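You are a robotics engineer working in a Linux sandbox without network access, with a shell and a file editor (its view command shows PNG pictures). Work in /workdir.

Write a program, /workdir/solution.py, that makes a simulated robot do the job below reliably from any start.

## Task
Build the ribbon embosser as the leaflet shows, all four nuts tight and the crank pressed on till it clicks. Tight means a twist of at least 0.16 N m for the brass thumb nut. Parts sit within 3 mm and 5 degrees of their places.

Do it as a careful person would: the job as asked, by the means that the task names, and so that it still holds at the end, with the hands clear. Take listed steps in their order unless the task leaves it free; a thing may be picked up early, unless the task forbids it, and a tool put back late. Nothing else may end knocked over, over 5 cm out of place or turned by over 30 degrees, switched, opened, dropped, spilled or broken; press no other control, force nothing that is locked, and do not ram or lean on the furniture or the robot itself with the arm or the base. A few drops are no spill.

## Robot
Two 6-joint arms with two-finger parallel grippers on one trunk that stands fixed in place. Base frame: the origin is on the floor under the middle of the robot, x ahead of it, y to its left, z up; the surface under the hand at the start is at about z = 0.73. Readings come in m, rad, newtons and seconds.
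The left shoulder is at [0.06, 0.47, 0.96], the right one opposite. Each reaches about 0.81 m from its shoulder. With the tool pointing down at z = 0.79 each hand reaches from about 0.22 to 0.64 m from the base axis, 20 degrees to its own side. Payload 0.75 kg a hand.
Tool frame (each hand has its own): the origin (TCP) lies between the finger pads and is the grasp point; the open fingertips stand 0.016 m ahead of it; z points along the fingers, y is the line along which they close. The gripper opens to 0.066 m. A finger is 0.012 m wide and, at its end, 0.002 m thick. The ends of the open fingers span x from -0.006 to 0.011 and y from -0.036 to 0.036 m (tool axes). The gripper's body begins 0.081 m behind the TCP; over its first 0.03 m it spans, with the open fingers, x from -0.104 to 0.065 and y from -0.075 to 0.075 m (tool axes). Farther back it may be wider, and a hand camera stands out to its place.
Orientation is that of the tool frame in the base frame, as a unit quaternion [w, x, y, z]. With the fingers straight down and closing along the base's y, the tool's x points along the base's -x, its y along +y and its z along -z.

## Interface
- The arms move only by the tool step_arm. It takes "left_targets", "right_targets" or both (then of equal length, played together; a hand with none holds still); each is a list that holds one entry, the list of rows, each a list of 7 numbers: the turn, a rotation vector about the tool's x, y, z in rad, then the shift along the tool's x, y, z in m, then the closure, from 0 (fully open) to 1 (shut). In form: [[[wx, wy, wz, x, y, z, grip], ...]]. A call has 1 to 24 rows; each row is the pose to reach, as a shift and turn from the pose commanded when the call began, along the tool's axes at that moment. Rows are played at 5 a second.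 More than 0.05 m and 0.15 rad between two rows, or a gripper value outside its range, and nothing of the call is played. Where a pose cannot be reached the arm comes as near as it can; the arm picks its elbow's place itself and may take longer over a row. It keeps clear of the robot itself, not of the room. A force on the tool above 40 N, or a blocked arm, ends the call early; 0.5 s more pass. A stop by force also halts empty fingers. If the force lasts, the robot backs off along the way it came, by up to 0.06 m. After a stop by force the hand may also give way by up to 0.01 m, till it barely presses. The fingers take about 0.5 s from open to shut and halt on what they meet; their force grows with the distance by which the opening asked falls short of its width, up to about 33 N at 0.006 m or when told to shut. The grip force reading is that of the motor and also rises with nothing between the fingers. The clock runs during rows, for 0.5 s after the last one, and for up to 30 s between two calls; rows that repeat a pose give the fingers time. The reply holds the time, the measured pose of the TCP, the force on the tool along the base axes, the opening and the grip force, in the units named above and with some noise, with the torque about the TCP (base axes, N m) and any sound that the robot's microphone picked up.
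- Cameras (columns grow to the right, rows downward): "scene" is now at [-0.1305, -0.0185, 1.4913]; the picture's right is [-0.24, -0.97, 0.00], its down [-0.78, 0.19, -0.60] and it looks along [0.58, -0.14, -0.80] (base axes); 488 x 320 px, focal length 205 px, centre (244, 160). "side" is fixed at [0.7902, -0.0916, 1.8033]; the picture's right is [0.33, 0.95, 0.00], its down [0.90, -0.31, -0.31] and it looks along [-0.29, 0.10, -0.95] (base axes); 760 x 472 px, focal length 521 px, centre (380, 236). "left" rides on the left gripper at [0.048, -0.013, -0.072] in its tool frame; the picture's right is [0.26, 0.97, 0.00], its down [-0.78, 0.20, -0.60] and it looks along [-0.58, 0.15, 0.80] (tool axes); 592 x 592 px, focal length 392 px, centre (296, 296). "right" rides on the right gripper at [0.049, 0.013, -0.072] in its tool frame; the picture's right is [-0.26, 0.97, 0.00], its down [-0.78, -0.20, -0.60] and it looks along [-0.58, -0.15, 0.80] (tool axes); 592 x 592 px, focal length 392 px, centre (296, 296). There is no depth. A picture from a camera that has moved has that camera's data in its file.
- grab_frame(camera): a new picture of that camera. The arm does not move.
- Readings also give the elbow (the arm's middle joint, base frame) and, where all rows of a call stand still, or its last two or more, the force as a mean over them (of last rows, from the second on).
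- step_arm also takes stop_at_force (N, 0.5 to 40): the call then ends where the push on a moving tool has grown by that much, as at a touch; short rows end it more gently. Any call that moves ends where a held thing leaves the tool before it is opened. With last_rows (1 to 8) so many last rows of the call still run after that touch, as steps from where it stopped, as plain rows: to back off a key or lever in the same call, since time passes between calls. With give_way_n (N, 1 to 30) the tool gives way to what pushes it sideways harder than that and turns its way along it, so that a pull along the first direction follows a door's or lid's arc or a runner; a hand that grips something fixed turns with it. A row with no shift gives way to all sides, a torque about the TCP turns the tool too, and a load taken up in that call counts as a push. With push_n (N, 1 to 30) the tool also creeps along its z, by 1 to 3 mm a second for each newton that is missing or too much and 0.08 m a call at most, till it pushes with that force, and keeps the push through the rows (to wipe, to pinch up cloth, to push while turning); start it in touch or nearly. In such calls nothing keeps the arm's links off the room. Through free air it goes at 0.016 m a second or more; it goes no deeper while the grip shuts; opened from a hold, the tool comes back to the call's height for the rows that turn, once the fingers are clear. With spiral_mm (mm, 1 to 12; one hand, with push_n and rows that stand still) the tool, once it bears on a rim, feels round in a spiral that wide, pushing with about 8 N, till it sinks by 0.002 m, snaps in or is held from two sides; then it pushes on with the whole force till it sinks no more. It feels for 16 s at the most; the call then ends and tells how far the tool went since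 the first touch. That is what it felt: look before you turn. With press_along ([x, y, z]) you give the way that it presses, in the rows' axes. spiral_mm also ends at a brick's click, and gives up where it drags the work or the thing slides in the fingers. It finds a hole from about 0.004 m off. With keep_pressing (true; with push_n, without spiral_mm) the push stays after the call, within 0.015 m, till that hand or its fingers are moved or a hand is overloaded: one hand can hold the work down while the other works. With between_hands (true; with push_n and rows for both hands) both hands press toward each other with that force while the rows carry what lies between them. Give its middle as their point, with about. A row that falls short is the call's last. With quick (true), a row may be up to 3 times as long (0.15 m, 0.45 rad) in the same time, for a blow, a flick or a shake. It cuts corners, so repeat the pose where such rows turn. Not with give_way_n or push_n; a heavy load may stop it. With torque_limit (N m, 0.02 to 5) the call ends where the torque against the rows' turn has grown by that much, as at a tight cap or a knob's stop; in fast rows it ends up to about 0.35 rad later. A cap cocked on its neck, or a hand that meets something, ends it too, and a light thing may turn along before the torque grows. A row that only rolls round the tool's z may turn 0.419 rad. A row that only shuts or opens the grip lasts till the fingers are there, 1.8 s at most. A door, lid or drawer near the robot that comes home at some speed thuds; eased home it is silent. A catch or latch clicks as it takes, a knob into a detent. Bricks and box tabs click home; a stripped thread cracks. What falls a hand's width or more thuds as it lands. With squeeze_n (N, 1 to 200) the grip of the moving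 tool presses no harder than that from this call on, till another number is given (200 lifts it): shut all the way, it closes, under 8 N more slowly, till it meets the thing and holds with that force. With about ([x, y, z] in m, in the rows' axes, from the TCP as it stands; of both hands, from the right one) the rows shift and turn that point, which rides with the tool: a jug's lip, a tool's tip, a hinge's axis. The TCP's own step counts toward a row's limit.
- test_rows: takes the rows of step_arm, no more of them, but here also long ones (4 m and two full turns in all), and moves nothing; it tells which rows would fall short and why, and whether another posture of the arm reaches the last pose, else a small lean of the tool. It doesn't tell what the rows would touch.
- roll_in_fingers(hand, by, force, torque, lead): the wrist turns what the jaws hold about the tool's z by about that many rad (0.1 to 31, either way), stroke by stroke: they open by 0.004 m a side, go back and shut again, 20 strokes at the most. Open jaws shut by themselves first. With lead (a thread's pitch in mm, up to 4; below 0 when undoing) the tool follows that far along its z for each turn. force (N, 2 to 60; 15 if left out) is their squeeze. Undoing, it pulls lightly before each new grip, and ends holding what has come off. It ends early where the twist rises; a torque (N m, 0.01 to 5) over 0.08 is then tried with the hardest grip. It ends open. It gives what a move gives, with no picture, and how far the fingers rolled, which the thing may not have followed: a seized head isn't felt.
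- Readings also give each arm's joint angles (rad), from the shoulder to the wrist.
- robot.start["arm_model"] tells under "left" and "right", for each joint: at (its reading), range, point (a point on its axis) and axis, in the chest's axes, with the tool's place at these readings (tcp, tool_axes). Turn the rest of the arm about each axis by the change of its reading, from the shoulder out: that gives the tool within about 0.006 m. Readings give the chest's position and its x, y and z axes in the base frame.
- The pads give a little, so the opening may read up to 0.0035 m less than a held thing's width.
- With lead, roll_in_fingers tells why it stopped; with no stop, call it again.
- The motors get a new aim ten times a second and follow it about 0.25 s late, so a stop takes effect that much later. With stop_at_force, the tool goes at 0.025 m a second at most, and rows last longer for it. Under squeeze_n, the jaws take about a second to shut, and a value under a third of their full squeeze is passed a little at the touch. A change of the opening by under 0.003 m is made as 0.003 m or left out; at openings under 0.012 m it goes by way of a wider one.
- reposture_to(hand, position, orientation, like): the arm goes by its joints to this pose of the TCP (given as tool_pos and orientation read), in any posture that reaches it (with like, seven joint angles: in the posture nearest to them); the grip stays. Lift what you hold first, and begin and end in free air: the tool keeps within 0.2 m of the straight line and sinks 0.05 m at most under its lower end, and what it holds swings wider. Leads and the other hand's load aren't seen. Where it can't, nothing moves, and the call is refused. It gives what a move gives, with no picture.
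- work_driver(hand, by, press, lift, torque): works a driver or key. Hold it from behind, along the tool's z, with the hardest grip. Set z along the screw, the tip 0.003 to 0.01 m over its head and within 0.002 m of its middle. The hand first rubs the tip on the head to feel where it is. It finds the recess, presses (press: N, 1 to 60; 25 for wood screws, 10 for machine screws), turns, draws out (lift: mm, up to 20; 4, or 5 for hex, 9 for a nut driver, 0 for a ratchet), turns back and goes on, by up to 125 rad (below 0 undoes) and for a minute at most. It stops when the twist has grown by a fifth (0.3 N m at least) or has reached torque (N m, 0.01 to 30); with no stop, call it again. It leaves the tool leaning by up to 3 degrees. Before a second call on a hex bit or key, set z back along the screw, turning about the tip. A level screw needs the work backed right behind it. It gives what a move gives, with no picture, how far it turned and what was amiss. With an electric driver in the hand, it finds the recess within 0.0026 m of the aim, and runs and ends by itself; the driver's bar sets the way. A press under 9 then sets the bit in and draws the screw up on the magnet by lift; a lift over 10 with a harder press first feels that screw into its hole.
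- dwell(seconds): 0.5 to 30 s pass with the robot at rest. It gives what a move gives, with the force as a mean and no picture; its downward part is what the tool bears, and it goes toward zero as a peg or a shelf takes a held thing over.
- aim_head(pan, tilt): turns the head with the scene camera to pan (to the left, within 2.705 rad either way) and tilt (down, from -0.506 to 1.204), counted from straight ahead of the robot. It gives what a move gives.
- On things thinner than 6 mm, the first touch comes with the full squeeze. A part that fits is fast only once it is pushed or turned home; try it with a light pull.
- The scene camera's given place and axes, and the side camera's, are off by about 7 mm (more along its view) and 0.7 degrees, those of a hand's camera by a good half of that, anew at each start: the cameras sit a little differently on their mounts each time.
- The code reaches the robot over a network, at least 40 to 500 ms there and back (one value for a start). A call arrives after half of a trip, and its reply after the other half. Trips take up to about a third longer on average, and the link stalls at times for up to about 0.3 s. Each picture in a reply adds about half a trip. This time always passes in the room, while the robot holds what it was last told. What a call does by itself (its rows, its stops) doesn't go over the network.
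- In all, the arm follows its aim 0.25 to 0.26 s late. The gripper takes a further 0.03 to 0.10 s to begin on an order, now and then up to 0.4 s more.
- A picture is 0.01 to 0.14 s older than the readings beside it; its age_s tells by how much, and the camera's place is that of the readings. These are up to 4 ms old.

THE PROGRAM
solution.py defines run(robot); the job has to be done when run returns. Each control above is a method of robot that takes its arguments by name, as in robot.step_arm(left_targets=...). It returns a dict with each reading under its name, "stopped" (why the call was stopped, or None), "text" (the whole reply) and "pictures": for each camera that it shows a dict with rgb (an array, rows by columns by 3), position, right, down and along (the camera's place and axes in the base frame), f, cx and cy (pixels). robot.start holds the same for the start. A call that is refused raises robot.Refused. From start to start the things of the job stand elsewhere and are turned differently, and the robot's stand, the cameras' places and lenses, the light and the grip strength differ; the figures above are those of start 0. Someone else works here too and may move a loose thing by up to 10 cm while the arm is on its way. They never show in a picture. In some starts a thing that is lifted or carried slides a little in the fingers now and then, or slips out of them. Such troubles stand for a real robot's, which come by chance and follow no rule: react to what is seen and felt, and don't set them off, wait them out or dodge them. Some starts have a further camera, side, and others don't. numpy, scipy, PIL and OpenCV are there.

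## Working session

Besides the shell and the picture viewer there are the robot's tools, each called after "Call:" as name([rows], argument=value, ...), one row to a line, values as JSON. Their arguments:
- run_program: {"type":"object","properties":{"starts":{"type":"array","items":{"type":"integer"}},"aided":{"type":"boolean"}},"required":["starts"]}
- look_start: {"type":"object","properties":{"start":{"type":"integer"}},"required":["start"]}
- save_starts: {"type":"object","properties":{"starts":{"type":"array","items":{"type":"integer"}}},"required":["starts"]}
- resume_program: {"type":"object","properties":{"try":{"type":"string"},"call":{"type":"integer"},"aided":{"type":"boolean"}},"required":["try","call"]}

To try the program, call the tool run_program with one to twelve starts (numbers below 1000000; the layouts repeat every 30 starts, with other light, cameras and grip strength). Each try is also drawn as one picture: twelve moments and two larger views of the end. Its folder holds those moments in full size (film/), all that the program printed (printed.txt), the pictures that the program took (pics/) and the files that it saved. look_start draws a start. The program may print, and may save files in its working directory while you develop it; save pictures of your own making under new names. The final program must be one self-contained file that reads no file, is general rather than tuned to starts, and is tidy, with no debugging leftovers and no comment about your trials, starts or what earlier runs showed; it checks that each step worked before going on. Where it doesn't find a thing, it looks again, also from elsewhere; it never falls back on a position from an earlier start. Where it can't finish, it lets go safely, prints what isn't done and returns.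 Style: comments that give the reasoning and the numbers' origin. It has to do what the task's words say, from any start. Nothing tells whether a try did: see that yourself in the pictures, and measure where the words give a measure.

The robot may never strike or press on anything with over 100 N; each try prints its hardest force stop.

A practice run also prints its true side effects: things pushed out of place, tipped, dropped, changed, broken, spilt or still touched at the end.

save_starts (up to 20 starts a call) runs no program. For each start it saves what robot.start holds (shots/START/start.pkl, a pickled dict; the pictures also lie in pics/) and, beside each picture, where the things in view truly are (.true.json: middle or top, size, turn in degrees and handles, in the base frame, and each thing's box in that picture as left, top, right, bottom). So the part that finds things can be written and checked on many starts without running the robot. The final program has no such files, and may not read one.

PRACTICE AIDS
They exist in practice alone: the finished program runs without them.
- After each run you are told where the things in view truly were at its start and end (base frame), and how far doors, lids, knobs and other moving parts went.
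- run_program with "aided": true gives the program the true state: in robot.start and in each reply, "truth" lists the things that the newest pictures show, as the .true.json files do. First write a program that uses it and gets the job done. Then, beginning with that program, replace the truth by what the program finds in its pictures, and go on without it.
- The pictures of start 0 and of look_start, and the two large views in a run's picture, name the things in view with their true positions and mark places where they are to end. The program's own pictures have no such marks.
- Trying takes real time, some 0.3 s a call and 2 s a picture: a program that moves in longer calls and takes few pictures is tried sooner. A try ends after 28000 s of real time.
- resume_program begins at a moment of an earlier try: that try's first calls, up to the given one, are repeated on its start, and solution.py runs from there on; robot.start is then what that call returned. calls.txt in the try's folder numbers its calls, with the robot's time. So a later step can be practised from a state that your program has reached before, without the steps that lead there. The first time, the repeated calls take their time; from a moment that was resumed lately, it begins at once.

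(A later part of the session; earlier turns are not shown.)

```bash
cd /workdir; cat src/h_bench.py src/i_plan.py
```

```text
# ---------------------------------------------------------------- the bench: what is known, and looking

DOWN = pose(axes=np.diag([-1.0, 1.0, -1.0]))       # fingers straight down, the hand camera looking ahead
TABLE_HEIGHT = 0.73                                # from the task's description; the pictures refine it


class Thing:
    def __init__(self, kind, T):
        self.kind, self.pose = kind, T
        self.seat = None                                # once fitted: its pose in the frame
        self.way_out = None                             # if it has stuck in its seat: the way into free air
        self.votes, self.views, self.guesses = 0.0, [], []      # what speaks for its being there
        self.setbacks = np.zeros(len(kind.grips))       # by grip: a cost for having failed

    @property
    def middle(self):
        return apply(self.pose, self.kind.middle)


class Bench:
    def __init__(self, robot):
        self.robot = robot
        self.arms = [Arm(robot, side) for side in ("left", "right")]
        self.frame = None
        self.things, self.busy_with = [], None
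        self.dice = np.random.default_rng(0)
        self.sightings = []         # of the frame: (arm, joints, its pose in the camera, weights)
        self.frame_in_doubt = False

    # ------------------------------------------------------------ moving about

    def placed(self, without=()):
        """The solids of the parts that aren't in a hand, with their poses."""
        return [(t.kind.solid, t.pose if t.seat is None else self.frame @ t.seat) for t in self.things
                if t not in without and not any(arm.held and arm.held[0] is t for arm in self.arms)]

    def built(self):
        return [(t.kind.solid, self.frame @ t.seat) for t in self.things if t.seat is not None]

    def relief(self, without=(), moving=None):
        """The obstacles, less some things; for an arm that is to move, the other hand is among them."""
        solids = [(FRAME, self.frame), (SURROUNDINGS, self.frame)] + self.placed(without)
        if moving and not self.is_parked(self.other(moving)):
            solids += self.other(moving).solids()
        return Relief(self.frame, solids)

    @staticmethod
    def sweep(arm):
        """Points on the fingers, as they are and as they are told to be, and on what they hold."""
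        if arm.held:
            thing, in_hand = arm.held
            return np.r_[finger_points(arm.width), apply(in_hand, thing.kind.points)]
        return np.r_[finger_points(arm.width), finger_points(arm.opening)]

    @staticmethod
    def parking(arm):
        """High on its own side, where the other arm never comes."""
        return arm.joints(pose([0.31, 0.46 * arm.sign, 1.03]) @ DOWN)

    def other(self, arm):
        return self.arms[arm is self.arms[0]]

    def is_parked(self, arm):
        return np.abs(arm.q - self.parking(arm)).max() < 0.1

    def park(self, arm):
        if not self.is_parked(arm):
            self.travel(arm, self.parking(arm), alone=False)

    def travel(self, arm, q, alone=True):
        if alone:
            self.park(self.other(arm))
        out, *onward = route(arm, self.relief(moving=None if alone else arm), q, self.sweep(arm))
        if arm.adrift:
            arm.follow(out, free=False)
            arm.reposture(arm.q + arm.lead(arm.q)[0])
            arm.follow(*onward)
        else:
            arm.follow(out, *onward)

    def viewpoint(self, arm, target, distance, elevation, heading, relief, shown=None):
        """A free posture from which the hand camera sees a point, about as asked.

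        heading is the direction of view, counted from that in which the shoulder sees the point.
        If there are points to be shown, it matters more that the frame hides few of them.
        """
        bearing = arm.bearing(target)
        swivel, lean, roll, farther = np.array(list(itertools.product(
            np.arange(-3, 4) * 20 * DEG, np.arange(-1, 5) * 15 * DEG, np.arange(-5, 6) * 30 * DEG, (1, 1.25, 1.6)))).T
        tools = spins(2, bearing + swivel) @ spins(1, -lean) @ DOWN @ spins(2, roll)
        cameras = tools @ arm.mount
        sight = cameras[:, :3, :3] @ unit(np.array([0, -0.2, 1]))       # just above the fingertips
        eyes = target - sight * (distance * farther)[:, None]
        tools[:, :3, 3] = eyes - cameras[:, :3, 3]
        q = arm.joints(tools)
        askew = np.angle(np.exp(1j * (np.arctan2(sight[:, 1], sight[:, 0]) - bearing - heading)))
        cost = (strain(q) + np.abs(np.arcsin(-sight[:, 2]) - elevation) / (20 * DEG) + 3 * (farther - 1)
                + np.abs(askew) * np.cos(elevation) / (20 * DEG) + 0.1 * np.abs(q - arm.q).sum(1))
        best, points = np.argsort(cost)[:min(500, np.isfinite(cost).sum())], self.sweep(arm)
        if shown is not None:
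            walls = np.concatenate([apply(T, solid.triangles) for solid, T in [(FRAME, self.frame)] + self.built()])
            best = best[relief.clear(tools[best], points, 2)][:150]
            best = sorted(best, key=lambda k: cost[k] + 10 * hidden(shown - eyes[k], walls - eyes[k]).mean())
        for k in best:
            ray = np.linspace(target - 0.04 * sight[k], eyes[k], 80)
            if relief.clear(tools[k], points, 2) and (shown is not None or (ray[:, 2] > relief.at(ray)).all()):
                return q[k]
        raise Trouble("the %s hand has no place to look from" % arm.side)

    def look_at(self, arm, target, distance, elevation, heading=0.0, alone=True, shown=None):
        arm.opening = FULL_OPENING
        relief = self.relief(moving=None if alone else arm)
        self.travel(arm, self.viewpoint(arm, target, distance, elevation, heading, relief, shown), alone)
        return arm.look()

    # ------------------------------------------------------------ the frame, and calibration

    def spot_frame(self):
        """Sets the frame roughly: it is the largest teal patch within reach that the head sees."""
        for pan, tilt in ((0, 0.9), (0.4, 0.9), (-0.4, 0.9), (0, 0.6)):
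            self.robot.aim_head(pan=pan, tilt=tilt)
            view = View(self.robot.grab_frame(camera="scene")["pictures"]["scene"])
            r, g, b = np.moveaxis(cv2.blur(view.rgb, (3, 3)) + 5, 2, 0)
            teal = (np.minimum(g, b) > 1.35 * r) & (np.abs(np.log(b / g)) < 0.22)
            _, _, stats, centres = cv2.connectedComponentsWithStats(teal.astype(np.uint8))
            places = view.on_level(centres, TABLE_HEIGHT + 0.04)
            areas = stats[:, 4] * (np.linalg.norm(places - view.camera[:3, 3], axis=1) / view.f) ** 2
            areas[0] = 0
            areas[(np.abs(places[:, :2] - [0.5, 0]) > [0.25, 0.45]).any(1)] = 0
            if areas.max() > 0.008:         # half of its base plate
                self.frame = pose([*places[areas.argmax(), :2], TABLE_HEIGHT - TABLE_TOP * MM])
                return
        raise Trouble("the frame is nowhere to be seen")

    def mount_camera(self, arm):
        """Finds where the camera sits on the hand, from the fingers at three openings."""
        prior = spread(np.eye(4), np.array([3, 3, 5.5]) * MM, 0.5 * DEG)
        usual, error, good = inv(from_twist(np.array(CAMERA_MOUNTS[arm.side]))), np.eye(4), 0
        for opening in (FULL_OPENING, 40 * MM, 14 * MM, FULL_OPENING, 50 * MM, 28 * MM):
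            arm.grip(opening)
            view = arm.look()
            view.camera, view.free = np.eye(4), np.ones_like(view.free)
            solid = Solid.joined([(fingers(arm.width), usual)])
            fit = find(view, solid, error, prior, slack=6, worth=2000)
            if fit.score < 0.55:            # far off: try again from where that has led
                fit = find(view, solid, fit.pose, prior, slack=6, worth=2000)
            if fit.score > 0.48:
                error, prior, good = fit.pose, fit.information / (1 if good else 20), good + 1
                arm.mount = inv(error @ usual)
            if good == 3:
                return
        raise Trouble("the %s hand's camera doesn't make out the fingers" % arm.side)

    def in_the_way(self, arm):
        """What hides parts of the frame from a hand's camera."""
        return self.built() + arm.solids()[2:] + ([] if self.is_parked(self.other(arm)) else self.other(arm).solids()[1:])

    def frame_as_seen(self, arm, view, place):
        """The frame's pose as a picture has it, which takes out what error the calibration leaves near that place."""
        middle = pose(place)
        prior = spread(self.frame @ middle, np.array([1.5, 1.5, 0.6]) * MM, 0.1 * DEG)
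        fit = find(view, Solid.joined([(FRAME, inv(middle))]), self.frame @ middle, prior, self.in_the_way(arm), slack=3)
        seen = fit.score > 0.3 and fit.count > 100
        self.frame_in_doubt |= not seen or apart(fit.pose, self.frame @ middle)[0] > 2.5 * MM
        return fit.pose @ inv(middle) if seen else self.frame

    def sight_frame(self, arm, view, shift=2.5 * MM, angle=0.6 * DEG, guesses=None):
        """Notes the frame's pose in a picture, for calibrating. False if it isn't made out."""
        guesses = [self.frame] if guesses is None else guesses
        prior = spread(self.frame, shift, angle)
        if len(guesses) > 1:
            guesses = sorted(guesses, key=lambda T: -scan(view, FRAME, T, prior, slack=8, draws=4000)[0])[:3]
        fit = max((find(view, FRAME, T, prior, self.in_the_way(arm), worth=200) for T in guesses), key=lambda fit: fit.score)
        if fit.score < 0.4 or fit.count < 120:
            return False
        # Beside the fit's own error, encoder steps and play put the hand 0.5 mm and 0.12 degrees off.
        hand = inv(fit.pose) @ arm.pose
        carry = np.block([[hand[:3, :3], np.zeros((3, 3))], [np.cross(hand[:3, 3], hand[:3, :3].T).T, hand[:3, :3]]])
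        noise = np.linalg.inv(fit.information) + (carry * np.repeat([0.12 * DEG, 0.5 * MM], 3) ** 2) @ carry.T
        self.sightings.append((arm, view.q, inv(view.camera) @ fit.pose, np.linalg.inv(np.linalg.cholesky(noise))))
        return True

    def calibrate(self):
        """Fits the arms' errors and the frame's pose to all sightings of the frame.

        The sizes expected of the errors: a degree or so in the arm's joints and several in the
        wrist's; the frame stands level on the mat.
        """
        level = pose([*self.frame[:2, 3], TABLE_HEIGHT - TABLE_TOP * MM])
        sizes = np.r_[np.tile(np.r_[np.array([1.2, 0.8, 0.8, 3, 2, 5, 0.3, 0.3, 0.3]) * DEG, [0.6 * MM] * 3], 2),
                      0.1 * DEG, 0.1 * DEG, 1.0, 0.05, 0.05, 2 * MM]

        def residuals(x):
            parts, errors = [x], x * sizes
            for k, arm in enumerate(self.arms):
                own = [s[1:] for s in self.sightings if s[0] is arm]
                if own:
                    q, seen, weights = (np.array(column) for column in zip(*own))
                    off = inv(level @ from_twist(errors[24:])) @ arm.tool(q, errors[12 * k:12 * k + 12]) @ arm.mount @ seen
                    twists = np.c_[Rotation.from_matrix(off[:, :3, :3]).as_rotvec(), off[:, :3, 3]]
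                    parts.append((weights @ twists[..., None]).ravel())
            return np.concatenate(parts)

        start = np.r_[self.arms[0].errors, self.arms[1].errors, to_twist(inv(level) @ self.frame)] / sizes
        errors = least_squares(residuals, start, loss="soft_l1", f_scale=2.5, ftol=1e-4).x * sizes
        self.arms[0].errors, self.arms[1].errors = errors[:12], errors[12:24]
        self.frame = level @ from_twist(errors[24:])

    def get_bearings(self, arm):
        """Calibrates one arm on the frame.

        The first looks are taken with the fingers about upright: then the large error in the
        wrist's roll only turns and shifts the frame on the table, which a search can cover.
        """
        seen = 0
        for distance, elevation, heading in ((0.36, 63, 0), (0.3, 63, 25), (0.3, 45, -30), (0.2, 35, 30), (0.27, 80, 0),
                                             (0.36, 50, 15), (0.3, 55, -15), (0.25, 45, 0)):
            found = False
            with contextlib.suppress(Trouble):
                view = self.look_at(arm, apply(self.frame, 0.08 * Z), distance, elevation * DEG, heading * DEG)
                if seen:
                    found = self.sight_frame(arm, view, (8 if seen < 3 else 3) * MM, (1.5 if seen < 3 else 0.8) * DEG)
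                else:
                    self.mount_camera(arm)
                    arm.grip(FULL_OPENING)
                    found = self.sight_frame(arm, arm.look(), np.array([20, 20, 4]) * MM, np.array([0.7, 0.7, 2]) * DEG,
                                             self.frame @ spins(2, np.arange(-90, 90, 5) * DEG))
            if found:
                seen += 1
                self.calibrate()
            if seen == 5:
                return
        raise Trouble("the %s hand's camera doesn't make out the frame" % arm.side)

    def get_ready(self):
        for arm in self.arms:
            arm.reposture(self.parking(arm))
        self.spot_frame()
        for arm in self.arms:
            self.get_bearings(arm)


# ---------------------------------------------------------------- choosing arms and grips
# Most seats can only be reached with the hand leaning, and some parts lie on their sides or beyond
# the reach of the arm that has to fit them. So a part may be set down on the way and gripped anew.

APPROACH = 55 * MM          # the empty hand comes and goes along its fingers, from this far
GAPS = (20 * MM, 13 * MM, 7 * MM)   # how much wider than a part the fingers open, where there is room
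STOPOVER_COST = 2.0


class Station:
    """A pose at which a part is taken or left; way leads from there into free air.

    The part may be turned from that pose by the slack, about each axis, if the hand needs it.
    Only firm grips will do at a seat; fall is how the part moves by itself once it is let go.
    """

    def __init__(self, T, way, cost=0.0, drop=0.0, slack=0.0, is_seat=False):
        self.pose, self.way, self.cost, self.drop, self.slack = T, way, cost, drop, slack
        self.is_seat, self.fall = is_seat, np.eye(4)

    def variants(self):
        turns = np.array(list(itertools.product((0, -1, 1), repeat=3)))[:27 if self.slack else 1]
        return [Station(self.pose @ turn(v * self.slack), self.way, self.cost + 0.2 * np.abs(v) @ [0.5, 1, 1]) for v in turns]


def reach_costs(arm, grips, station, weight=0.0):
    """For each grip: how hard it is for the arm to work at a station, with that weight; infinite if it can't."""
    tools = station.pose @ grips
    costs = np.full(tools.shape[:-2], np.inf)
    wrists = tools[..., :3, 3] - HAND * tools[..., :3, 2]
    hopeful = (tools[..., 2, 2] < -0.1) & (np.linalg.norm(wrists - arm.shoulder[:3, 3], axis=-1) < 0.61)
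    tools = tools[hopeful]
    q = arm.joints(np.array([tools, tools @ pose(-APPROACH * Z), pose(station.way) @ tools]))
    smooth = np.abs(q - q[0]).max((0, 2)) < 0.9
    # An upright hand is the surest, and a leaning one sees more with its camera on top.
    costs[hopeful] = (np.where(smooth, 2.5 * strain(q).max(0), np.inf) + 0.8 * (1 + tools[:, 2, 2])
                      + 0.15 * np.maximum(-tools[:, 2, 0], 0))
    # With a load on a nearly straight arm, the joints' friction reads as the 40 N at which the robot stops.
    costs[hopeful] += 0.7 * weight * np.maximum(1.15 - q[0, :, 2], 0) + 10 * arm.overload(station.pose[:3, 3], weight)
    return costs


def approach(tools):
    return tools[..., None, :, :] @ np.array([pose(-back * Z) for back in APPROACH * np.linspace(0, 1, 7) ** 1.5])


def squeeze_costs(relief, tools, width, station):
    """For each tool pose: a cost for little room round the hand at a station, infinite for none.

    The fingers' inner faces need no margin, for the part between them guides them.
    """
    loaded = np.array([pose(share * station.way) for share in np.linspace(0, 1, 8) ** 1.5]) @ tools[:, None]
    costs = 0.3 * (relief.room(approach(tools), finger_points(min(width + GAPS[1], FULL_OPENING)), 0).min(1) < 0)
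    for path, opening in ((approach(tools), width + GAPS[2]), (loaded, width + 3 * MM)):
        points = finger_points(opening)
        room = relief.room(path, points, 0).min(1)
        costs += np.where((room > 0) & (relief.room(path, BODY_POINTS, 1).min(1) > 0), 0, np.inf)
        costs += 0.15 * np.clip(1 - room / (3 * MM), 0, 1) + 0.2 * (relief.room(path, BODY_POINTS, 2).min(1) < 0)
        costs += 0.25 * (relief.room(path, points[points[:, 2] < 5 * MM], 1).min(1) < 0)
    return costs


def lift_off(kind, T, cost=0.0, way=None):
    return Station(T, (10 * MM + 0.15 * kind.radius) * Z if way is None else way, cost)


def free_places(frame, relief, points, count):
    """Poses on the mat at which there is room for some points, chiefly between the two arms.

    They are on the mat's near half, for the far one has the cradles of the rollers and tables.
    """
    x, y, yaw = np.array(list(itertools.product(range(MAT[0] + 25, -55, 15), range(MAT[2] + 25, MAT[3] - 20, 20),
                                                np.arange(0, 360, 15) * DEG))).T
    poses = spins(2, yaw)
    poses[:, :3, 3] = np.c_[x, y, np.full(len(x), MAT_TOP)] * MM
    poses = frame @ poses
    poses = poses[np.argsort(np.abs(poses[:, 1, 3]) + poses[:, 0, 3] / 2 + 0.2 * np.random.default_rng(0).random(len(x)))[:4000]]
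    points = apply(poses, points)
    level = apply(frame, MAT_TOP * MM * Z)[2] + relief.rise(points)
    free = (np.abs(relief.at(points) - level) < 2 * MM) & (relief.at(points, relief.grown[2]) < level + 14 * MM)
    return poses[free.all(1)][:count]


def stopovers(frame, relief, thing, any_side=False):
    """Places for a part to rest: upright or as it lies, or else on any side on which it is steady."""
    kind = thing.kind
    sides = {0, kind.lying(thing.pose)[0], *(kind.steady if any_side else ())}
    return [lift_off(kind, place @ kind.rests[side], 1.0 * (side > 0)) for side in sides
            for place in free_places(frame, relief, apply(kind.rests[side], kind.points), 50 if side else 150)]


def topplings(frame, relief, thing):
    """Places to let go of a part on an edge, so that it falls onto another side, to which no grip would turn it."""
    kind, stations = thing.kind, []
    for side in set(kind.steady) - {kind.lying(thing.pose)[0]}:
        rest = kind.rests[side]
        tips = [turn((angle - 12 * DEG) * axis, pivot) for angle, axis, pivot in kind.brinks(rest)]
        tips = [tip for tip in tips if apply(tip @ rest, kind.solid.corners)[:, 2].min() > -1 * MM]
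        points = apply(np.array([np.eye(4), *tips]) @ rest, kind.points[::2]).reshape(-1, 3)
        for place, tip in zip(free_places(frame, relief, points, 120), itertools.cycle(tips)):
            stations.append(lift_off(kind, place @ tip @ rest, 3 * STOPOVER_COST + 2.0 * (side > 0)))
            stations[-1].fall = place @ inv(place @ tip)
    return stations


def plan(arms, relief, thing, goals, stops=(), direct=True):
    """The cheapest chain of moves that takes a thing to one of the goals, by a stop unless it may go direct.

    Returns its cost and its first move: (arm, grip's number, symmetry's number, where to). Room is
    costly to check, so it is only checked for chains that would otherwise be the best.
    """
    kind = thing.kind
    stations = [lift_off(kind, thing.pose, way=thing.way_out), *stops, *goals]
    first_goal = 1 + len(stops)
    first_reach = len(stations) if direct else first_goal
    variants = np.array([[reach_costs(arm, kind.grips, station, kind.weight) for arm in arms] for station in stations], np.float32)
    costs = variants.min(-1) + (kind.grip_costs + thing.setbacks) / 2        # by station, arm and grip
    costs[np.ix_([station.is_seat for station in stations], range(len(arms)), ~kind.firm)] = np.inf
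    fees, checked = np.array([station.cost for station in stations]), {}
    while True:
        to_go = np.array([np.inf] * first_goal + [0] * len(goals))
        for _ in range(3):
            arrive = costs + (to_go + fees)[:, None, None]
            arrive[0] = np.inf
            leave = (costs[:first_goal] + arrive.min(0)).reshape(first_goal, -1)
            leave[0] = (costs[0] + arrive[:first_reach].min(0)).ravel()
            to_go[:first_goal] = leave.min(1) + STOPOVER_COST
        if not np.isfinite(to_go[0]):
            return np.inf, None
        chain, here = [], 0
        while here < first_goal:
            a, g = np.unravel_index(leave[here].argmin(), costs.shape[1:])
            chain += [(here, a, g), (int(arrive[:None if here else first_reach, a, g].argmin()), a, g)]
            here = chain[-1][0]
        unchecked = set(chain) - set(checked)
        if not unchecked:
            _, a, g = chain[0]
            return to_go[0] - STOPOVER_COST, (arms[a], g, checked[chain[0]], stations[chain[1][0]])
        for key in unchecked:
            station, g, own = stations[key[0]], key[2], variants[key]
            possible = np.isfinite(own)
            before = own.min()
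            own[possible] += squeeze_costs(relief, station.pose @ kind.grips[g, possible], kind.widths[g], station)
            checked[key] = own.argmin()
            costs[key] += own.min() - before


def destination(arm, relief, stations, width):
    """The best of the stations for what the arm holds, as it holds it: (station, the part's pose there)."""
    thing, in_hand = arm.held
    grips = thing.kind.symmetries @ inv(in_hand)
    places = [(station, variant) for station in stations for variant in station.variants()
              if relief.room(pose(variant.way) @ variant.pose, thing.kind.points, 0) > 0]
    costs = np.array([reach_costs(arm, grips, variant, thing.kind.weight) + variant.cost for _, variant in places])
    best = np.inf, None, None
    for k in np.argsort(costs, axis=None):
        (station, variant), symmetry = places[k // len(grips)], k % len(grips)
        if costs.flat[k] >= best[0]:
            break
        cost = costs.flat[k] + squeeze_costs(relief, variant.pose @ grips[[symmetry]], width, variant)[0]
        if cost < best[0]:
            best = cost, station, variant.pose @ thing.kind.symmetries[symmetry]
    return best[1:]


def widest_opening(relief, tool, width):
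    """How far the fingers may open round a part of that width."""
    for gap in GAPS:
        opening = min(width + gap, FULL_OPENING)
        if relief.room(approach(tool), finger_points(opening), 0).min() > 1 * MM:
            break
    return opening
```

```bash
cd /workdir; cat src/j_survey.py
```

```text
# ---------------------------------------------------------------- finding the loose parts

# Places to look at, in the frame's coordinates: the mat and a hand's width beside it, less frame and leaflet.
CELLS = np.array([(x, y, 0) for x in range(MAT[0], 200, 20) for y in range(MAT[2] - 100, MAT[3] + 101, 20)
                  if (abs(x) > 75 or abs(y) > 90) and (x < 145 or abs(y) > 215)]) * MM

# A part that lies half on the 9 mm mat tips by up to 30 degrees, round the mat's edge or round an edge of
# its own that runs at a slant to it: (tilt, slant) in degrees.
LEANS = ((0, 0), (15, 0), (27, 0), (25, -40), (25, 40))
# One that has fallen may be propped on a cradle or on the frame, and then tips any way.
PROPS = tuple(itertools.product((14, 28), range(0, 360, 60)))


def well_seen(view, cameras, points, blocked):
    """Which points cameras like this view's see steeply, from near, and well inside the unblocked picture."""
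    margin = cv2.distanceTransform(np.pad(1 - blocked[1:-1, 1:-1], 1).astype(np.uint8), cv2.DIST_L2, 3)
    rays = points - cameras[:, None, :3, 3]
    p, distance = rays @ cameras[:, :3, :3], np.linalg.norm(rays, axis=-1)
    return ((sample(margin, view.project(p)) * p[..., 2] / view.f > 22 * MM) & (distance < 0.38)
            & (-rays[..., 2] > np.sin(48 * DEG) * distance))


def ground(points):
    """The height of the frame's base plate, the mat or the table under points; all in the frame's coordinates."""
    x, y = points[..., 0] / MM, np.abs(points[..., 1]) / MM
    return np.select([(np.abs(x) < 65) & (y < 81), (x > MAT[0] - 5) & (y < MAT[3])], [BASE_TOP, MAT_TOP], TABLE_TOP) * MM


def long_end_first(views, T, others):
    """How much the pictures speak for the brass roller's long end being where a pose has it, rather than opposite.

    That end scores from 0.3 up where it is and under 0.2 where it isn't, but it is too thin to
    count in a fit of the whole roller.
    """
    evidence = 0.0
    for view in views:
        seen = find(view, PLAIN.solid, T, spread(T, 1.5 * MM, 1 * DEG), others).pose
        for sign, U in ((1, seen), (-1, seen @ turn(np.pi * Z))):
            fit = Fit([view], LONG_END, U, spread(U, 0.5 * MM, 0.3 * DEG), [(PLAIN.solid, U), *others], reach=3, pitch=2)
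            evidence += sign * (fit.score - 0.25) * fit.count
    return evidence


def tipped(kind, T):
    """Whether a pose is none in which a part rests by itself; a round part's rests are 15 degrees apart."""
    return kind.lying(T)[1] > 9 * DEG


def may_lean(frame, kind, T):
    """Whether a part there leans on something, or may do so on a side edge of the mat."""
    return tipped(kind, T) or -4 * MM < abs(apply(inv(frame) @ T, kind.middle)[1]) - MAT[3] * MM < kind.radius + 4 * MM


def same_place(kind, T, other):
    return np.linalg.norm(apply(T, kind.middle) - apply(other, kind.middle)) < max(14 * MM, 0.5 * kind.radius)


def lying_prior(frame, kind, T, shift, angle):
    """How far a lying part may be from a pose: it keeps its tilt unless it leans on something."""
    shifts, angles = ([1, 1, 1], [1, 0.7, 1]) if may_lean(frame, kind, T) else ([1, 1, 0.5], [0.08, 0.08, 1])
    return spread(T, np.array(shifts) * shift, np.array(angles) * angle, frame[:3, :3])


def paints(view, frame):
    """Masks of the kit's colours.

    They are told by the logarithms of a pixel's colour over the mat's, which light and colour cast
    leave alone. In red over green and green over blue the table reads (0.17, 0.24), brass
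    (0.25, 0.8), blue (-0.25, -0.45) and red (1, 0); black is at least 0.65 darker than the mat.
    """
    logs = np.log(cv2.blur(view.rgb, (3, 3)) + 4)
    uv = view.pixel(apply(frame, CELLS[np.abs(CELLS[:, 1]) < (MAT[3] - 15) * MM]))
    uv = uv[sample(view.free, uv) > 0.99]
    logs -= np.median(sample(logs, uv), 0) if len(uv) > 8 else np.median(logs[view.free > 0], 0)
    light, red, yellow = logs[..., 1], logs[..., 0] - logs[..., 1], logs[..., 1] - logs[..., 2]
    grey = (np.abs(red) < 0.11) & (np.abs(yellow) < 0.15)
    return {"pale": grey & (light > -0.7), "black": grey & (light < -0.62), "red": red > 0.6,
            "blue": (yellow < -0.22) & (red < -0.1), "brass": (yellow > 0.55) & (red < 0.5),
            "teal": (red < -0.3) & (yellow > -0.15)}


class Search:
    """Finds the loose parts in a picture: those with a telling colour first, then the pale ones.

    The kinds that may have fallen are also looked for leaning, and on the frame's base plate.
    """

    def __init__(self, view, frame, built, known, fallen):
        self.view, self.frame, self.fixed, self.fallen, self.found = view, frame, [(FRAME, frame)] + built, fallen, []
        self.paints, self.open = paints(view, frame), view.free > 0
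        self.rule_out(FRAME, frame)
        self.paints["teal"] &= self.open
        if fallen:
            self.open |= (view.cover(PLATE, frame) > 0) & (view.free > 0)
        for solid, T in [(UPRIGHTS, frame)] + built:
            self.rule_out(solid, T)
        self.in_sight = self.open.astype(np.float32)
        for thing in known:         # what is plainly still there needn't be searched for
            if self.sight(thing.kind, thing.pose) > 0.9 and not may_lean(frame, thing.kind, thing.pose):
                fit = self.fitted(thing.kind, thing.pose)
                if fit.merit > 2.2:
                    self.accept([fit])
        v, u = np.indices(view.free.shape, np.float32)
        places = apply(inv(frame), view.on_level(np.stack([u, v], -1), frame[2, 3]))[..., :2] / MM
        x, y = places[..., 0], np.abs(places[..., 1])
        self.area = (x > MAT[0] - 12) & (x < 230) & (y < MAT[3] + 130) & ((x < 143) | (y > 218))
        for paint, kinds in (("red", [SPRING]), ("blue", [BLUE]), ("teal", [CRANK]), ("brass", [BRASS, NUT]), ("black", [PLAIN, BLACK])):
            self.explain(self.paints[paint], kinds)
        # A pale part shows by edges that no colour accounts for, or by being grey beside the mat.
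        pale = cv2.erode(self.paints["pale"].astype(np.uint8), np.ones((7, 7))) > 0
        slope = np.linalg.norm(np.r_["-1", view.dx, view.dy], axis=2)
        sharp = slope - cv2.morphologyEx(slope, cv2.MORPH_OPEN, np.ones((7, 7)))        # unlike a shadow's rim
        edges = (sharp > 3.5 * view.grain) & (np.abs(y - MAT[3]) > 7)
        self.explain(pale & (edges | (y > MAT[3] + 7)), [TRAY, BAR, WHITE], gaps=11)
        view.edge_maps.clear()

    def rule_out(self, solid, T):
        self.open &= cv2.dilate(self.view.cover(solid, T), np.ones((7, 7))) == 0

    def accept(self, fits):
        """Takes the first of the fits for true, and those of the same part that are nearly as good for its rivals."""
        best = fits[0]
        best.rivals = [fit.pose for fit in fits[:4] if fit.kind is best.kind and fit.score > 0.75 * best.score
                       and same_place(best.kind, fit.pose, best.pose)]
        self.found.append(best)
        self.rule_out(best.kind.solid, best.pose)

    def sight(self, kind, T):
        """The share of a part there that is in the picture and not behind the fingers or the frame."""
        return sample(self.in_sight, self.view.pixel(apply(T, kind.points))).mean()

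    def explain(self, signs, kinds, gaps=5):
        """Fits parts of these kinds to the patches of a mask, the densest first, till none is left."""
        signs = signs & self.area
        for _ in range(14):
            patches = cv2.morphologyEx((signs & self.open).astype(np.uint8), cv2.MORPH_CLOSE, np.ones((gaps, gaps)))
            seed = cv2.minMaxLoc(cv2.blur(patches.astype(np.float32), (31, 31)) * patches)[3]
            scale = self.view.f * MM / apply(inv(self.view.camera), self.view.on_level(seed, self.frame[2, 3]))[2]
            labels = cv2.connectedComponents(patches & cv2.circle(np.zeros_like(patches), seed, int(abs(60 * scale)), 1, -1))[1]
            patch = (labels == labels[seed[::-1]]) & (labels > 0)
            area = patch.sum() / scale ** 2         # in square mm
            if area < 50:
                return
            centre = np.argwhere(patch).mean(0)[::-1]
            possible = [kind for kind in kinds if area > min(0.25 * kind.least_area, 250)]
            fits = [fit for kind in possible for fit in self.candidates(kind, patch, centre, scale, False)]
            if not any(fit.score > 0.6 and fit.merit > 2.2 for fit in fits):
                for fit in (fit for kind in possible if kind in self.fallen for fit in self.candidates(kind, patch, centre, scale, True)):
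                    fit.merit *= 0.8        # with its tilt free, a fit looks better than it is
                    fits.append(fit)
            fits.sort(key=lambda fit: -fit.merit)
            before = (patch & self.open).sum()
            if fits and fits[0].merit > 0.3:
                self.accept(fits)
            if (patch & self.open).sum() > 0.95 * before:
                signs &= ~patch

    def laid(self, kind, axes, pixel, tilted):
        """The pose of a part so turned, in the frame's axes, that rests with its middle at a pixel."""
        T, height = self.frame @ pose(axes=axes), kind.radius / 2
        for _ in range(3):
            T[:3, 3] = self.view.on_level(pixel, self.frame[2, 3] + height) - T[:3, :3] @ kind.middle
            points = apply(inv(self.frame) @ T, np.r_[kind.middle[None], kind.solid.corners, kind.solid.points[::3]])
            height += ((ground(points) if tilted else ground(points[0])) - points[:, 2]).max()
        return T

    def candidates(self, kind, patch, centre, scale, propped):
        """Fits from the best few of all ways to lie, each shifted over the patch."""
        view, maps = self.view, self.view.edge_map(4)
        grow = 2 * int(scale * (28 if kind is TRAY else 20 if kind is CRANK else 9)) + 1       # how far its middle may be from a patch
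        spots = np.argwhere(cv2.dilate(patch.astype(np.uint8), np.ones((grow, grow)))[::3, ::3])[:, ::-1] * 3
        place = apply(inv(self.frame), view.on_level(centre, self.frame[2, 3]))
        leans = LEANS if abs(abs(place[1]) - (MAT[3] + 12) * MM) < 35 * MM and kind.radius < 40 * MM else LEANS[:1]
        leans = PROPS if propped else leans
        steps = int(np.ceil(kind.radius / MM * scale * 30 * DEG / 7))       # seven pixels apart at the rim
        ways = []
        for (tilt, slant), axes in itertools.product(leans, kind.lyings):
            lean = turn(-np.sign(place[1]) * tilt * DEG * apply(turn(slant * DEG * Z), X))[:3, :3]
            T = self.laid(kind, lean @ axes, centre, tilt)
            points, tangents = view.edges(kind.solid, T, pitch=max(3, kind.radius / (8 * MM)))
            if len(points) < 15:
                continue
            best = 0.0, None, None
            for yaw in ((np.arange(steps) + 0.5) / steps - 0.5) * 30 * DEG:
                turned_axes = lean @ turn(yaw * Z)[:3, :3] @ axes
                U = pose(apply(T, kind.middle), self.frame[:3, :3] @ turned_axes) @ pose(-kind.middle)
                uv = view.pixel(apply(U, points))
                way = view.pixel(apply(U, points + tangents * 0.1 * MM)) - uv
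                direction = np.round(np.arctan2(way[:, 0], -way[:, 1]) * 8 / np.pi).astype(np.int32) % 8
                u, v = (np.clip((uv[:, k] - centre[k]).round().astype(np.int32) + spots[:, k, None].astype(np.int32), 0, size - 1)
                        for k, size in ((0, maps.shape[2]), (1, maps.shape[1])))
                merit = maps.take((direction * maps.shape[1] + v) * maps.shape[2] + u).sum(1) / (len(points) + 15)
                if merit.max() > best[0]:
                    best = merit.max(), turned_axes, spots[merit.argmax()]
            if best[0]:
                ways.append((*best, tilt))
        for _, axes, spot, tilt in sorted(ways, key=lambda way: -way[0])[:3 + 2 * len(leans)]:
            yield self.fitted(kind, self.laid(kind, axes, spot.astype(float), tilt))

    def fitted(self, kind, T):
        """A fit with its merit, which is positive if enough edges agree that are its own, and the colour too."""
        view = self.view
        fit = Fit([view], kind.solid, T, lying_prior(self.frame, kind, T, 3 * MM, 6 * DEG), self.fixed, reach=5, pitch=2.5, worth=60)
        covered = (view.cover(kind.solid, fit.pose) > 0) & (self.in_sight > 0)
        rim = cv2.erode(covered.astype(np.uint8), np.ones((3, 3))) != covered
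        colour = (covered & ~rim & self.paints[kind.paint] & self.open).sum() / max(1, (covered & ~rim).sum())
        own = (rim & self.open).sum() / max(1, rim.sum())
        fit.kind, fit.sight = kind, self.sight(kind, fit.pose)
        x, y, _ = apply(inv(self.frame) @ fit.pose, kind.middle) / MM
        agreement = (fit.score + fit.weakest) / 2 * min(1, colour / kind.painted) * min(1, own / 0.92)
        fit.merit = (agreement - (0.36 if kind.paint == "pale" else 0.26)) * np.sqrt(fit.count) * (fit.sight > 0.4 and (x < 150 or abs(y) > 208))
        return fit


class Surveyor(Bench):
    def overlook(self, arm, need):
        """Takes the picture that shows most of the cells in need of a look, and lessens their need.

        Returns None where little is to be gained.
        """
        cells, view = apply(self.frame, CELLS), arm.last_view
        swivel, lean, roll, height = self.dice.uniform([-1, 0, -2.5, 0.17], [1, 0.7, 2.5, 0.23], (2500, 4)).T
        places = cells[self.dice.choice(len(cells), len(roll), p=need / need.sum())] + np.outer(height, Z)
        tools = spins(2, arm.bearing(places) + swivel) @ spins(1, -lean) @ DOWN @ spins(2, roll)
        tools[:, :3, 3] = places - np.c_[((tools @ arm.mount)[:, :2, 2] * height[:, None]), np.zeros(len(roll))]
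        q = arm.joints(tools)
        good = (strain(q) < 0.7) & self.relief().clear(tools, finger_points(FULL_OPENING)[::4], 2)
        if not good.any():
            return None
        q, cameras = q[good], tools[good] @ arm.mount
        gain = well_seen(view, cameras, cells, view.cover(fingers(FULL_OPENING), view.hand[1])) @ need
        best = np.argmax(gain * (1 - 0.03 * np.abs(q - arm.q).sum(1)))
        if gain[best] < 12:
            return None
        arm.opening = FULL_OPENING
        self.travel(arm, q[best])
        view = arm.look()
        need[well_seen(view, view.camera[None], cells, np.maximum(1 - view.free, view.cover(FRAME, self.frame)))[0]] *= 0.1
        return view

    def loose(self, kind=None):
        return [t for t in self.things if t.seat is None and kind in (None, t.kind)
                and not any(arm.held and arm.held[0] is t for arm in self.arms)]

    def follow_mat(self, arm, view=None):
        """The mat slides under a hard push, with all that is on it; the frame shows how far it has."""
        view = view or self.look_at(arm, apply(self.frame, 0.08 * Z), 0.27, 60 * DEG)
        prior = spread(self.frame, np.array([6, 6, 0.3]) * MM, np.array([0.05, 0.05, 1.5]) * DEG)
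        fit = find(view, FRAME, self.frame, prior, self.in_the_way(arm), worth=200)
        self.frame_in_doubt = fit.score < 0.36 or fit.count < 120
        distance, angle = apart(self.frame, fit.pose)
        if not self.frame_in_doubt and distance + 0.07 * angle > 2 * MM:        # more than the calibration's error
            for thing in self.loose():
                if ground(apply(inv(self.frame), thing.middle)) > (TABLE_TOP + 1) * MM:
                    thing.pose = fit.pose @ inv(self.frame) @ thing.pose
            self.frame = fit.pose

    def take_in(self, view, fallen):
        """Lets a picture vote on which parts lie where."""
        search, confirmed = Search(view, self.frame, self.built(), self.loose(), fallen), []
        for fit in search.found:
            same = [t for t in self.loose(fit.kind) if same_place(fit.kind, t.pose, fit.pose)]
            confirmed += same
            if fit.sight > 0.75:
                thing = same[0] if same else Thing(fit.kind, fit.pose)
                if not same:
                    self.things.append(thing)
                    confirmed.append(thing)
                if fit.merit > max((merit for merit, _ in thing.guesses), default=0):
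                    thing.pose = fit.pose
                thing.votes += fit.merit
                thing.guesses += [(fit.merit * 0.8 ** k, T) for k, T in enumerate(fit.rivals)]
        for thing in self.loose():
            sight = search.sight(thing.kind, thing.pose) * (np.linalg.norm(thing.middle - view.camera[:3, 3]) < 0.4)
            if sight > 0.7:
                thing.views.append(view.cut_out(apply(thing.pose, thing.kind.points)))
            if sight > 0.95 and thing not in confirmed:
                thing.votes -= 1.5

    def neighbours(self, thing, frame=None):
        """What may hide a part of this thing; shifted along with the frame if that is seen elsewhere."""
        near = [(solid, T) for solid, T in self.placed([thing]) + [(FRAME, self.frame)]
                if np.linalg.norm(apply(T, solid.corners).mean(0) - thing.middle) < 0.14]
        return near if frame is None else [(solid, frame @ inv(self.frame) @ T) for solid, T in near]

    def take_stock(self):
        """Keeps as many of each kind as the kit has, and gives each the pose that suits all its pictures best."""
        for kind in KINDS:
            wanted = kind.count - sum(t.kind is kind for t in self.things) + len(self.loose(kind))
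            ranked = sorted(self.loose(kind), key=lambda t: -t.votes)
            self.things = [t for t in self.things if t not in ranked or (t in ranked[:wanted] and t.votes > 1)]
        for thing in self.loose():
            if thing.guesses and thing.views:
                kind, guesses = thing.kind, []
                for _, T in sorted(thing.guesses, key=lambda guess: -guess[0]):
                    if all(apart(kind.nearest(T, U), U)[1] > 9 * DEG for U in guesses):
                        guesses.append(T)
                fits = [Fit(thing.views[-5:], kind.solid, T, lying_prior(self.frame, kind, T, 4 * MM, 10 * DEG),
                            self.neighbours(thing), reach=7, worth=60) for T in guesses[:6]]
                thing.pose = max(fits, key=lambda fit: fit.score * (0.93 if tipped(kind, fit.pose) else 1)).pose
                if kind is BRASS and long_end_first(thing.views, thing.pose, self.neighbours(thing)) < 0:
                    thing.pose = thing.pose @ turn(np.pi * Z)

    def survey(self, near=None, fallen=()):
        """Looks round a place, or else over the whole bench, until every part of the kit is accounted for."""
        for thing in self.loose():
            thing.votes = min(thing.votes, 3)
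        for attempt in range(3):
            wanted = np.ones(len(CELLS), bool)
            if near is not None and attempt == 0:
                wanted = np.linalg.norm((apply(self.frame, CELLS) - near)[:, :2], axis=1) < 0.13
            for arm in sorted(self.arms, key=self.is_parked):
                need = np.where(wanted & (CELLS[:, 1] * arm.sign > -0.01), 1, 1e-6)
                for _ in range(7):
                    view = self.overlook(arm, need)
                    if view is None:
                        break
                    self.take_in(view, fallen)
                # How a part leans shows only when it is seen from a second side.
                for thing in self.loose():
                    if thing.guesses and thing.votes > 1 and may_lean(self.frame, thing.kind, thing.pose) and thing.middle[1] * arm.sign > 0:
                        with contextlib.suppress(Trouble):
                            self.take_in(self.look_at(arm, thing.middle, 0.17, 45 * DEG, self.dice.uniform(-0.5, 0.5)), fallen)
            self.take_stock()
            fallen = [kind for kind in KINDS if sum(t.kind is kind for t in self.things) < kind.count]
            if not fallen:
                break
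        for thing in self.things:
            thing.views, thing.guesses = [], []
```

```bash
cd /workdir; cat src/k_handling.py
```

```text
# ---------------------------------------------------------------- taking and leaving parts

class Handler(Surveyor):
    def refit(self, view, thing, shift, angle):
        """Corrects the pose of a lying thing from a close picture."""
        prior = lying_prior(self.frame, thing.kind, thing.pose, shift, angle)
        fit = find(view, thing.kind.solid, thing.pose, prior, self.neighbours(thing))
        if fit.score < 0.27:
            raise Trouble("the %s is no longer where it was" % thing.kind.name)
        thing.pose = fit.pose

    def check_hold(self, arm, view, doubts=(((1.5, 0.4, 1.5), 0.4), ((3, 0.6, 3), (2, 8, 1.5))), others=()):
        """Corrects the held part's pose in the hand. False if too little of it is in sight for that.

        It may have slid, or swung round the closing line: doubts gives the mm and degrees to expect
        in each case. A swing is hard to see from some sides, so it is believed only if it fits clearly better.
        """
        thing, in_hand = arm.held
        solid, tips = Solid.joined([(thing.kind.solid, pose(-TIP) @ in_hand)]), arm.pose @ pose(TIP)
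        thing.pose = arm.pose @ in_hand
        fits = [find(view, solid, tips, spread(np.eye(4), np.array(shift) * MM, np.array(angle) * DEG),
                     [*self.neighbours(thing), *others]) for shift, angle in doubts]
        fit = fits[1] if fits[1].score > 1.15 * fits[0].score else fits[0]
        in_sight = fit.count >= 40
        if arm.width < EMPTY:
            raise Trouble("the %s has slipped out" % thing.kind.name)
        if in_sight and fit.score < 0.27:
            self.find_swung(arm, view, others)
            raise Trouble("the %s has turned in the fingers" % thing.kind.name)
        if in_sight:
            thing.pose = fit.pose @ pose(-TIP) @ in_hand
            arm.held = thing, inv(arm.pose) @ thing.pose
        return in_sight

    def find_swung(self, arm, view, others):
        """Looks for the held part turned far round the closing line or one of its own axes, so that it can be put down."""
        thing, in_hand = arm.held
        others = [*self.neighbours(thing), *others]
        guesses = [arm.pose @ turn(angle * axis, TIP - 3 * MM * Z) @ in_hand
                   for axis in (Y, *in_hand[:3, :3].T) for angle in np.arange(-7, 8) * 14 * DEG]
        guesses.sort(key=lambda T: -scan(view, thing.kind.solid, T, spread(T, 2.5 * MM, 6 * DEG), others, slack=8)[0])
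        fit = max((find(view, thing.kind.solid, T, spread(T, 3 * MM, 8 * DEG), others) for T in guesses[:12]),
                  key=lambda fit: (fit.score - 0.2) * np.sqrt(fit.count))
        if fit.score > 0.42 and fit.count >= 40:
            thing.pose, arm.held = fit.pose, (thing, inv(arm.pose) @ fit.pose)

    def grasp(self, arm, thing, number, symmetry):
        kind = thing.kind
        grip, width = kind.grips[number, symmetry], kind.widths[number]
        thing.setbacks[number] += 0.3
        self.park(self.other(arm))
        arm.opening = widest_opening(self.relief([thing]), thing.pose @ grip, width)
        self.travel(arm, arm.joints(thing.pose @ grip @ pose(-APPROACH * Z)))
        for back, shift, angle in ((25 * MM, 4 * MM, 6 * DEG), (10 * MM, 1.5 * MM, 2 * DEG)):
            self.refit(arm.look(), thing, shift, angle)
            arm.follow((arm.line(thing.pose @ grip @ pose(-back * Z)), SLOW))
        arm.reach(thing.pose @ grip)
        # Shutting centres the part between the fingers and turns it parallel to them.
        off = to_twist(inv(arm.pose) @ thing.pose @ grip) * [1, 1, 0, 1, 0, 1]
        arm.held, arm.taken_from = (thing, from_twist(off) @ inv(grip)), arm.pose @ from_twist(off) @ inv(grip)
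        arm.grip(0)
        if not max(width - 5 * MM, EMPTY) < arm.width < width + 2.5 * MM:
            raise Trouble("the fingers didn't shut on the %s as they should" % kind.name)

    def lift(self, arm):
        thing = arm.held[0]
        arm.follow((arm.line(pose(lift_off(thing.kind, thing.pose, way=thing.way_out).way) @ arm.pose), GENTLE * 1.5), free=False)
        if thing.way_out is not None:
            arm.taken_from, thing.way_out = None, None
        self.check_hold(arm, arm.look())

    def swing_in(self, arm):
        """Moves a grasped roller that is too far out to be lifted into the nearer cradle, which is empty by then.

        The shoulder holds still: the elbow takes the roller over the pegs, and the hand swings round the roller's axis.
        """
        thing, in_hand = arm.held
        start, path = arm.pose @ in_hand, []
        end = thing.kind.nearest(self.frame @ NEAR_CRADLE, start)
        for share, height in ((0, 8), *((share, 17) for share in np.linspace(0, 1, 9)), (1, 7), (1, -2.5)):
            q = arm.joints(pose(height * MM * Z) @ between(start, end, share) @ spins(1, np.arange(-50, 50, 0.1) * DEG) @ inv(in_hand))
            path.append(q[np.argmin(np.abs(q[:, 1] - arm.q[1]) + 0.02 * q[:, 2] + np.isinf(strain(q)))])
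        path = np.array(path)
        if np.abs(path[:, 1] - arm.q[1]).max() > 0.01 or not self.relief().clear(arm.tool(path[:-1]), self.sweep(arm), 0).all():
            raise Trouble("the %s can't be drawn nearer" % thing.kind.name)
        path[:, 1], arm.push[1] = arm.q[1], 0
        arm.follow((path, GENTLE * 2), free=False)
        self.let_go(arm)
        thing.pose, thing.setbacks = end, 0 * thing.setbacks

    def bring(self, arm, T, step=GENTLE * 1.5, free=True):
        """Moves the held part straight to a pose. Returns what is still missing to there."""
        arm.follow((arm.line(T @ inv(arm.held[1])), step), free=free)
        return T[:3, 3] - (arm.pose @ arm.held[1])[:3, 3]

    def sidestep(self, arm):
        """How far the open hand had best move along its x before it draws back, lest a finger hook under a nut."""
        obstacles = cKDTree(np.concatenate([apply(T, solid.points) for solid, T in [(FRAME, self.frame)] + self.placed()]))
        steps, points = np.array([0, -3, 3, -6, 6]) * MM, finger_points(arm.width)
        paths = approach(arm.pose @ np.array([pose(step * X) for step in steps]))[:, :4]
        room = np.minimum(obstacles.query(apply(paths, points), distance_upper_bound=6 * MM)[0], 6 * MM)
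        lack = np.maximum(np.where(points[:, 2] < 0, 6 * MM, 2.5 * MM) - room, 0)
        return steps[np.argmin(lack.max(-1).mean(1) + 0.15 * np.abs(steps))]

    def withdraw(self, arm):
        step = self.sidestep(arm)
        if step:
            arm.follow((arm.line(arm.pose @ pose(step * X)), GENTLE), free=False)
        arm.draw_back()

    def let_go(self, arm):
        thing, in_hand = arm.held
        thing.pose = arm.pose @ in_hand
        arm.grip(widest_opening(self.relief(), arm.pose, arm.width + 1 * MM))
        arm.held = None
        self.withdraw(arm)

    def set_down(self, arm, T):
        thing = arm.held[0]
        self.check_hold(arm, arm.look())
        self.bring(arm, pose(5 * MM * Z) @ T)
        self.bring(arm, pose(-2 * MM * Z) @ T, GENTLE, free=False)
        self.let_go(arm)
        thing.pose, thing.setbacks = T, 0 * thing.setbacks

    def resting_places(self, arm):
        """Where the held part might be left: where it was taken from, on a free spot, or on one just as it hangs."""
        thing, in_hand = arm.held
        relief = self.relief()
        if arm.taken_from is not None:
            yield [lift_off(thing.kind, arm.taken_from)]
        yield stopovers(self.frame, relief, thing, any_side=True)
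        for tool in (arm.pose, DOWN):
            hanging = pose(axes=(tool @ in_hand)[:3, :3]) @ pose(-thing.kind.middle)
            fingertips = apply(hanging @ inv(in_hand), finger_points(arm.width + GAPS[2]))
            hanging[2, 3] -= min(apply(hanging, thing.kind.solid.corners)[:, 2].min(), fingertips[:, 2].min() - 3 * MM)
            yield [lift_off(thing.kind, place @ hanging) for place in free_places(self.frame, relief, apply(hanging, thing.kind.points), 150)]

    def put_down(self, arm):
        """Gets rid of what the hand holds as gently as it can; if no place is within reach, right below."""
        thing, in_hand = arm.held
        if arm.taken_from is not None and apart(arm.pose @ in_hand, arm.taken_from)[0] < 25 * MM:      # hardly moved yet
            return self.lower(arm)
        for stations in self.resting_places(arm):
            station, T = destination(arm, self.relief(), stations, arm.width)
            if station is not None:
                try:
                    self.travel(arm, arm.joints(pose(station.way) @ T @ inv(in_hand)))
                except Stopped:
                    raise
                except Trouble:
                    continue
                break
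        return self.lower(arm)

    def lower(self, arm):
        """Sinks the hand till the held part or a finger meets what is below, and lets go."""
        room = self.relief().room(arm.pose, self.sweep(arm), 0) + 1 * MM
        with contextlib.suppress(Trouble):
            arm.follow((arm.line(pose(-max(room, 0) * Z) @ arm.pose), GENTLE), free=False)
        self.let_go(arm)

    def choose(self, kind, goals):
        """The loose part of a kind that is easiest to bring to one of the goals, and the first move for it."""
        plans = []
        for effort in ("direct", "stops", "any way"):
            for thing in [t for t in self.loose(kind) if t.way_out is not None] or self.loose(kind):
                # One that leans on something sits askew in the fingers, so it is laid flat first.
                relief, direct = self.relief([thing]), not may_lean(self.frame, kind, thing.pose)
                stops = () if effort == "direct" else stopovers(self.frame, relief, thing, effort == "any way")
                ends = goals + topplings(self.frame, relief, thing) if effort == "any way" else goals
                cost, move = plan(self.arms, relief, thing, ends, stops, direct)
                if move is not None:
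                    plans.append((cost, thing, *move))
            if plans and (effort != "direct" or min(p[0] for p in plans) < STOPOVER_COST + 0.5):
                break
        if not plans:
            raise Trouble("no %s is to be had" % kind.name)
        return min(plans, key=lambda p: p[0])[1:]

    def fetch(self, kind, goals):
        """Brings a part before one of the goals: (the arm that holds it, that goal, its pose there)."""
        for _ in range(5):
            thing, arm, number, symmetry, station = self.choose(kind, goals)
            self.busy_with = thing
            self.grasp(arm, thing, number, symmetry)
            if thing.way_out is None and arm.overload(thing.middle, kind.weight):
                self.swing_in(arm)
                continue
            self.lift(arm)
            station, T = destination(arm, self.relief(), goals if station in goals else [station], kind.widths[number])
            if station is None:
                raise Trouble("the %s sits too far askew in the fingers" % kind.name)
            self.travel(arm, arm.joints(pose(station.way) @ T @ inv(arm.held[1])))
            if station in goals:
                return arm, station, T
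            self.set_down(arm, T)
            thing.pose = station.fall @ T
        raise Trouble("the %s gets no nearer to its seat" % kind.name)

    def empty_hands(self):
        """After a mishap: puts back what is held, and gets both hands out of the way."""
        for arm in self.arms:
            if arm.held:
                arm.grip(0)
            if arm.held and arm.width < EMPTY:
                arm.held[0].pose, arm.held = arm.pose @ arm.held[1], None
            elif arm.held:
                self.put_down(arm)
            elif arm.opening == 0 and arm.width > EMPTY:        # shut on a part that is in the frame
                arm.grip(min(arm.width + GAPS[1], FULL_OPENING))
                self.withdraw(arm)
            elif arm.adrift and self.sidestep(arm):             # caught on something
                self.withdraw(arm)
        for arm in self.arms:
            self.park(arm)
```

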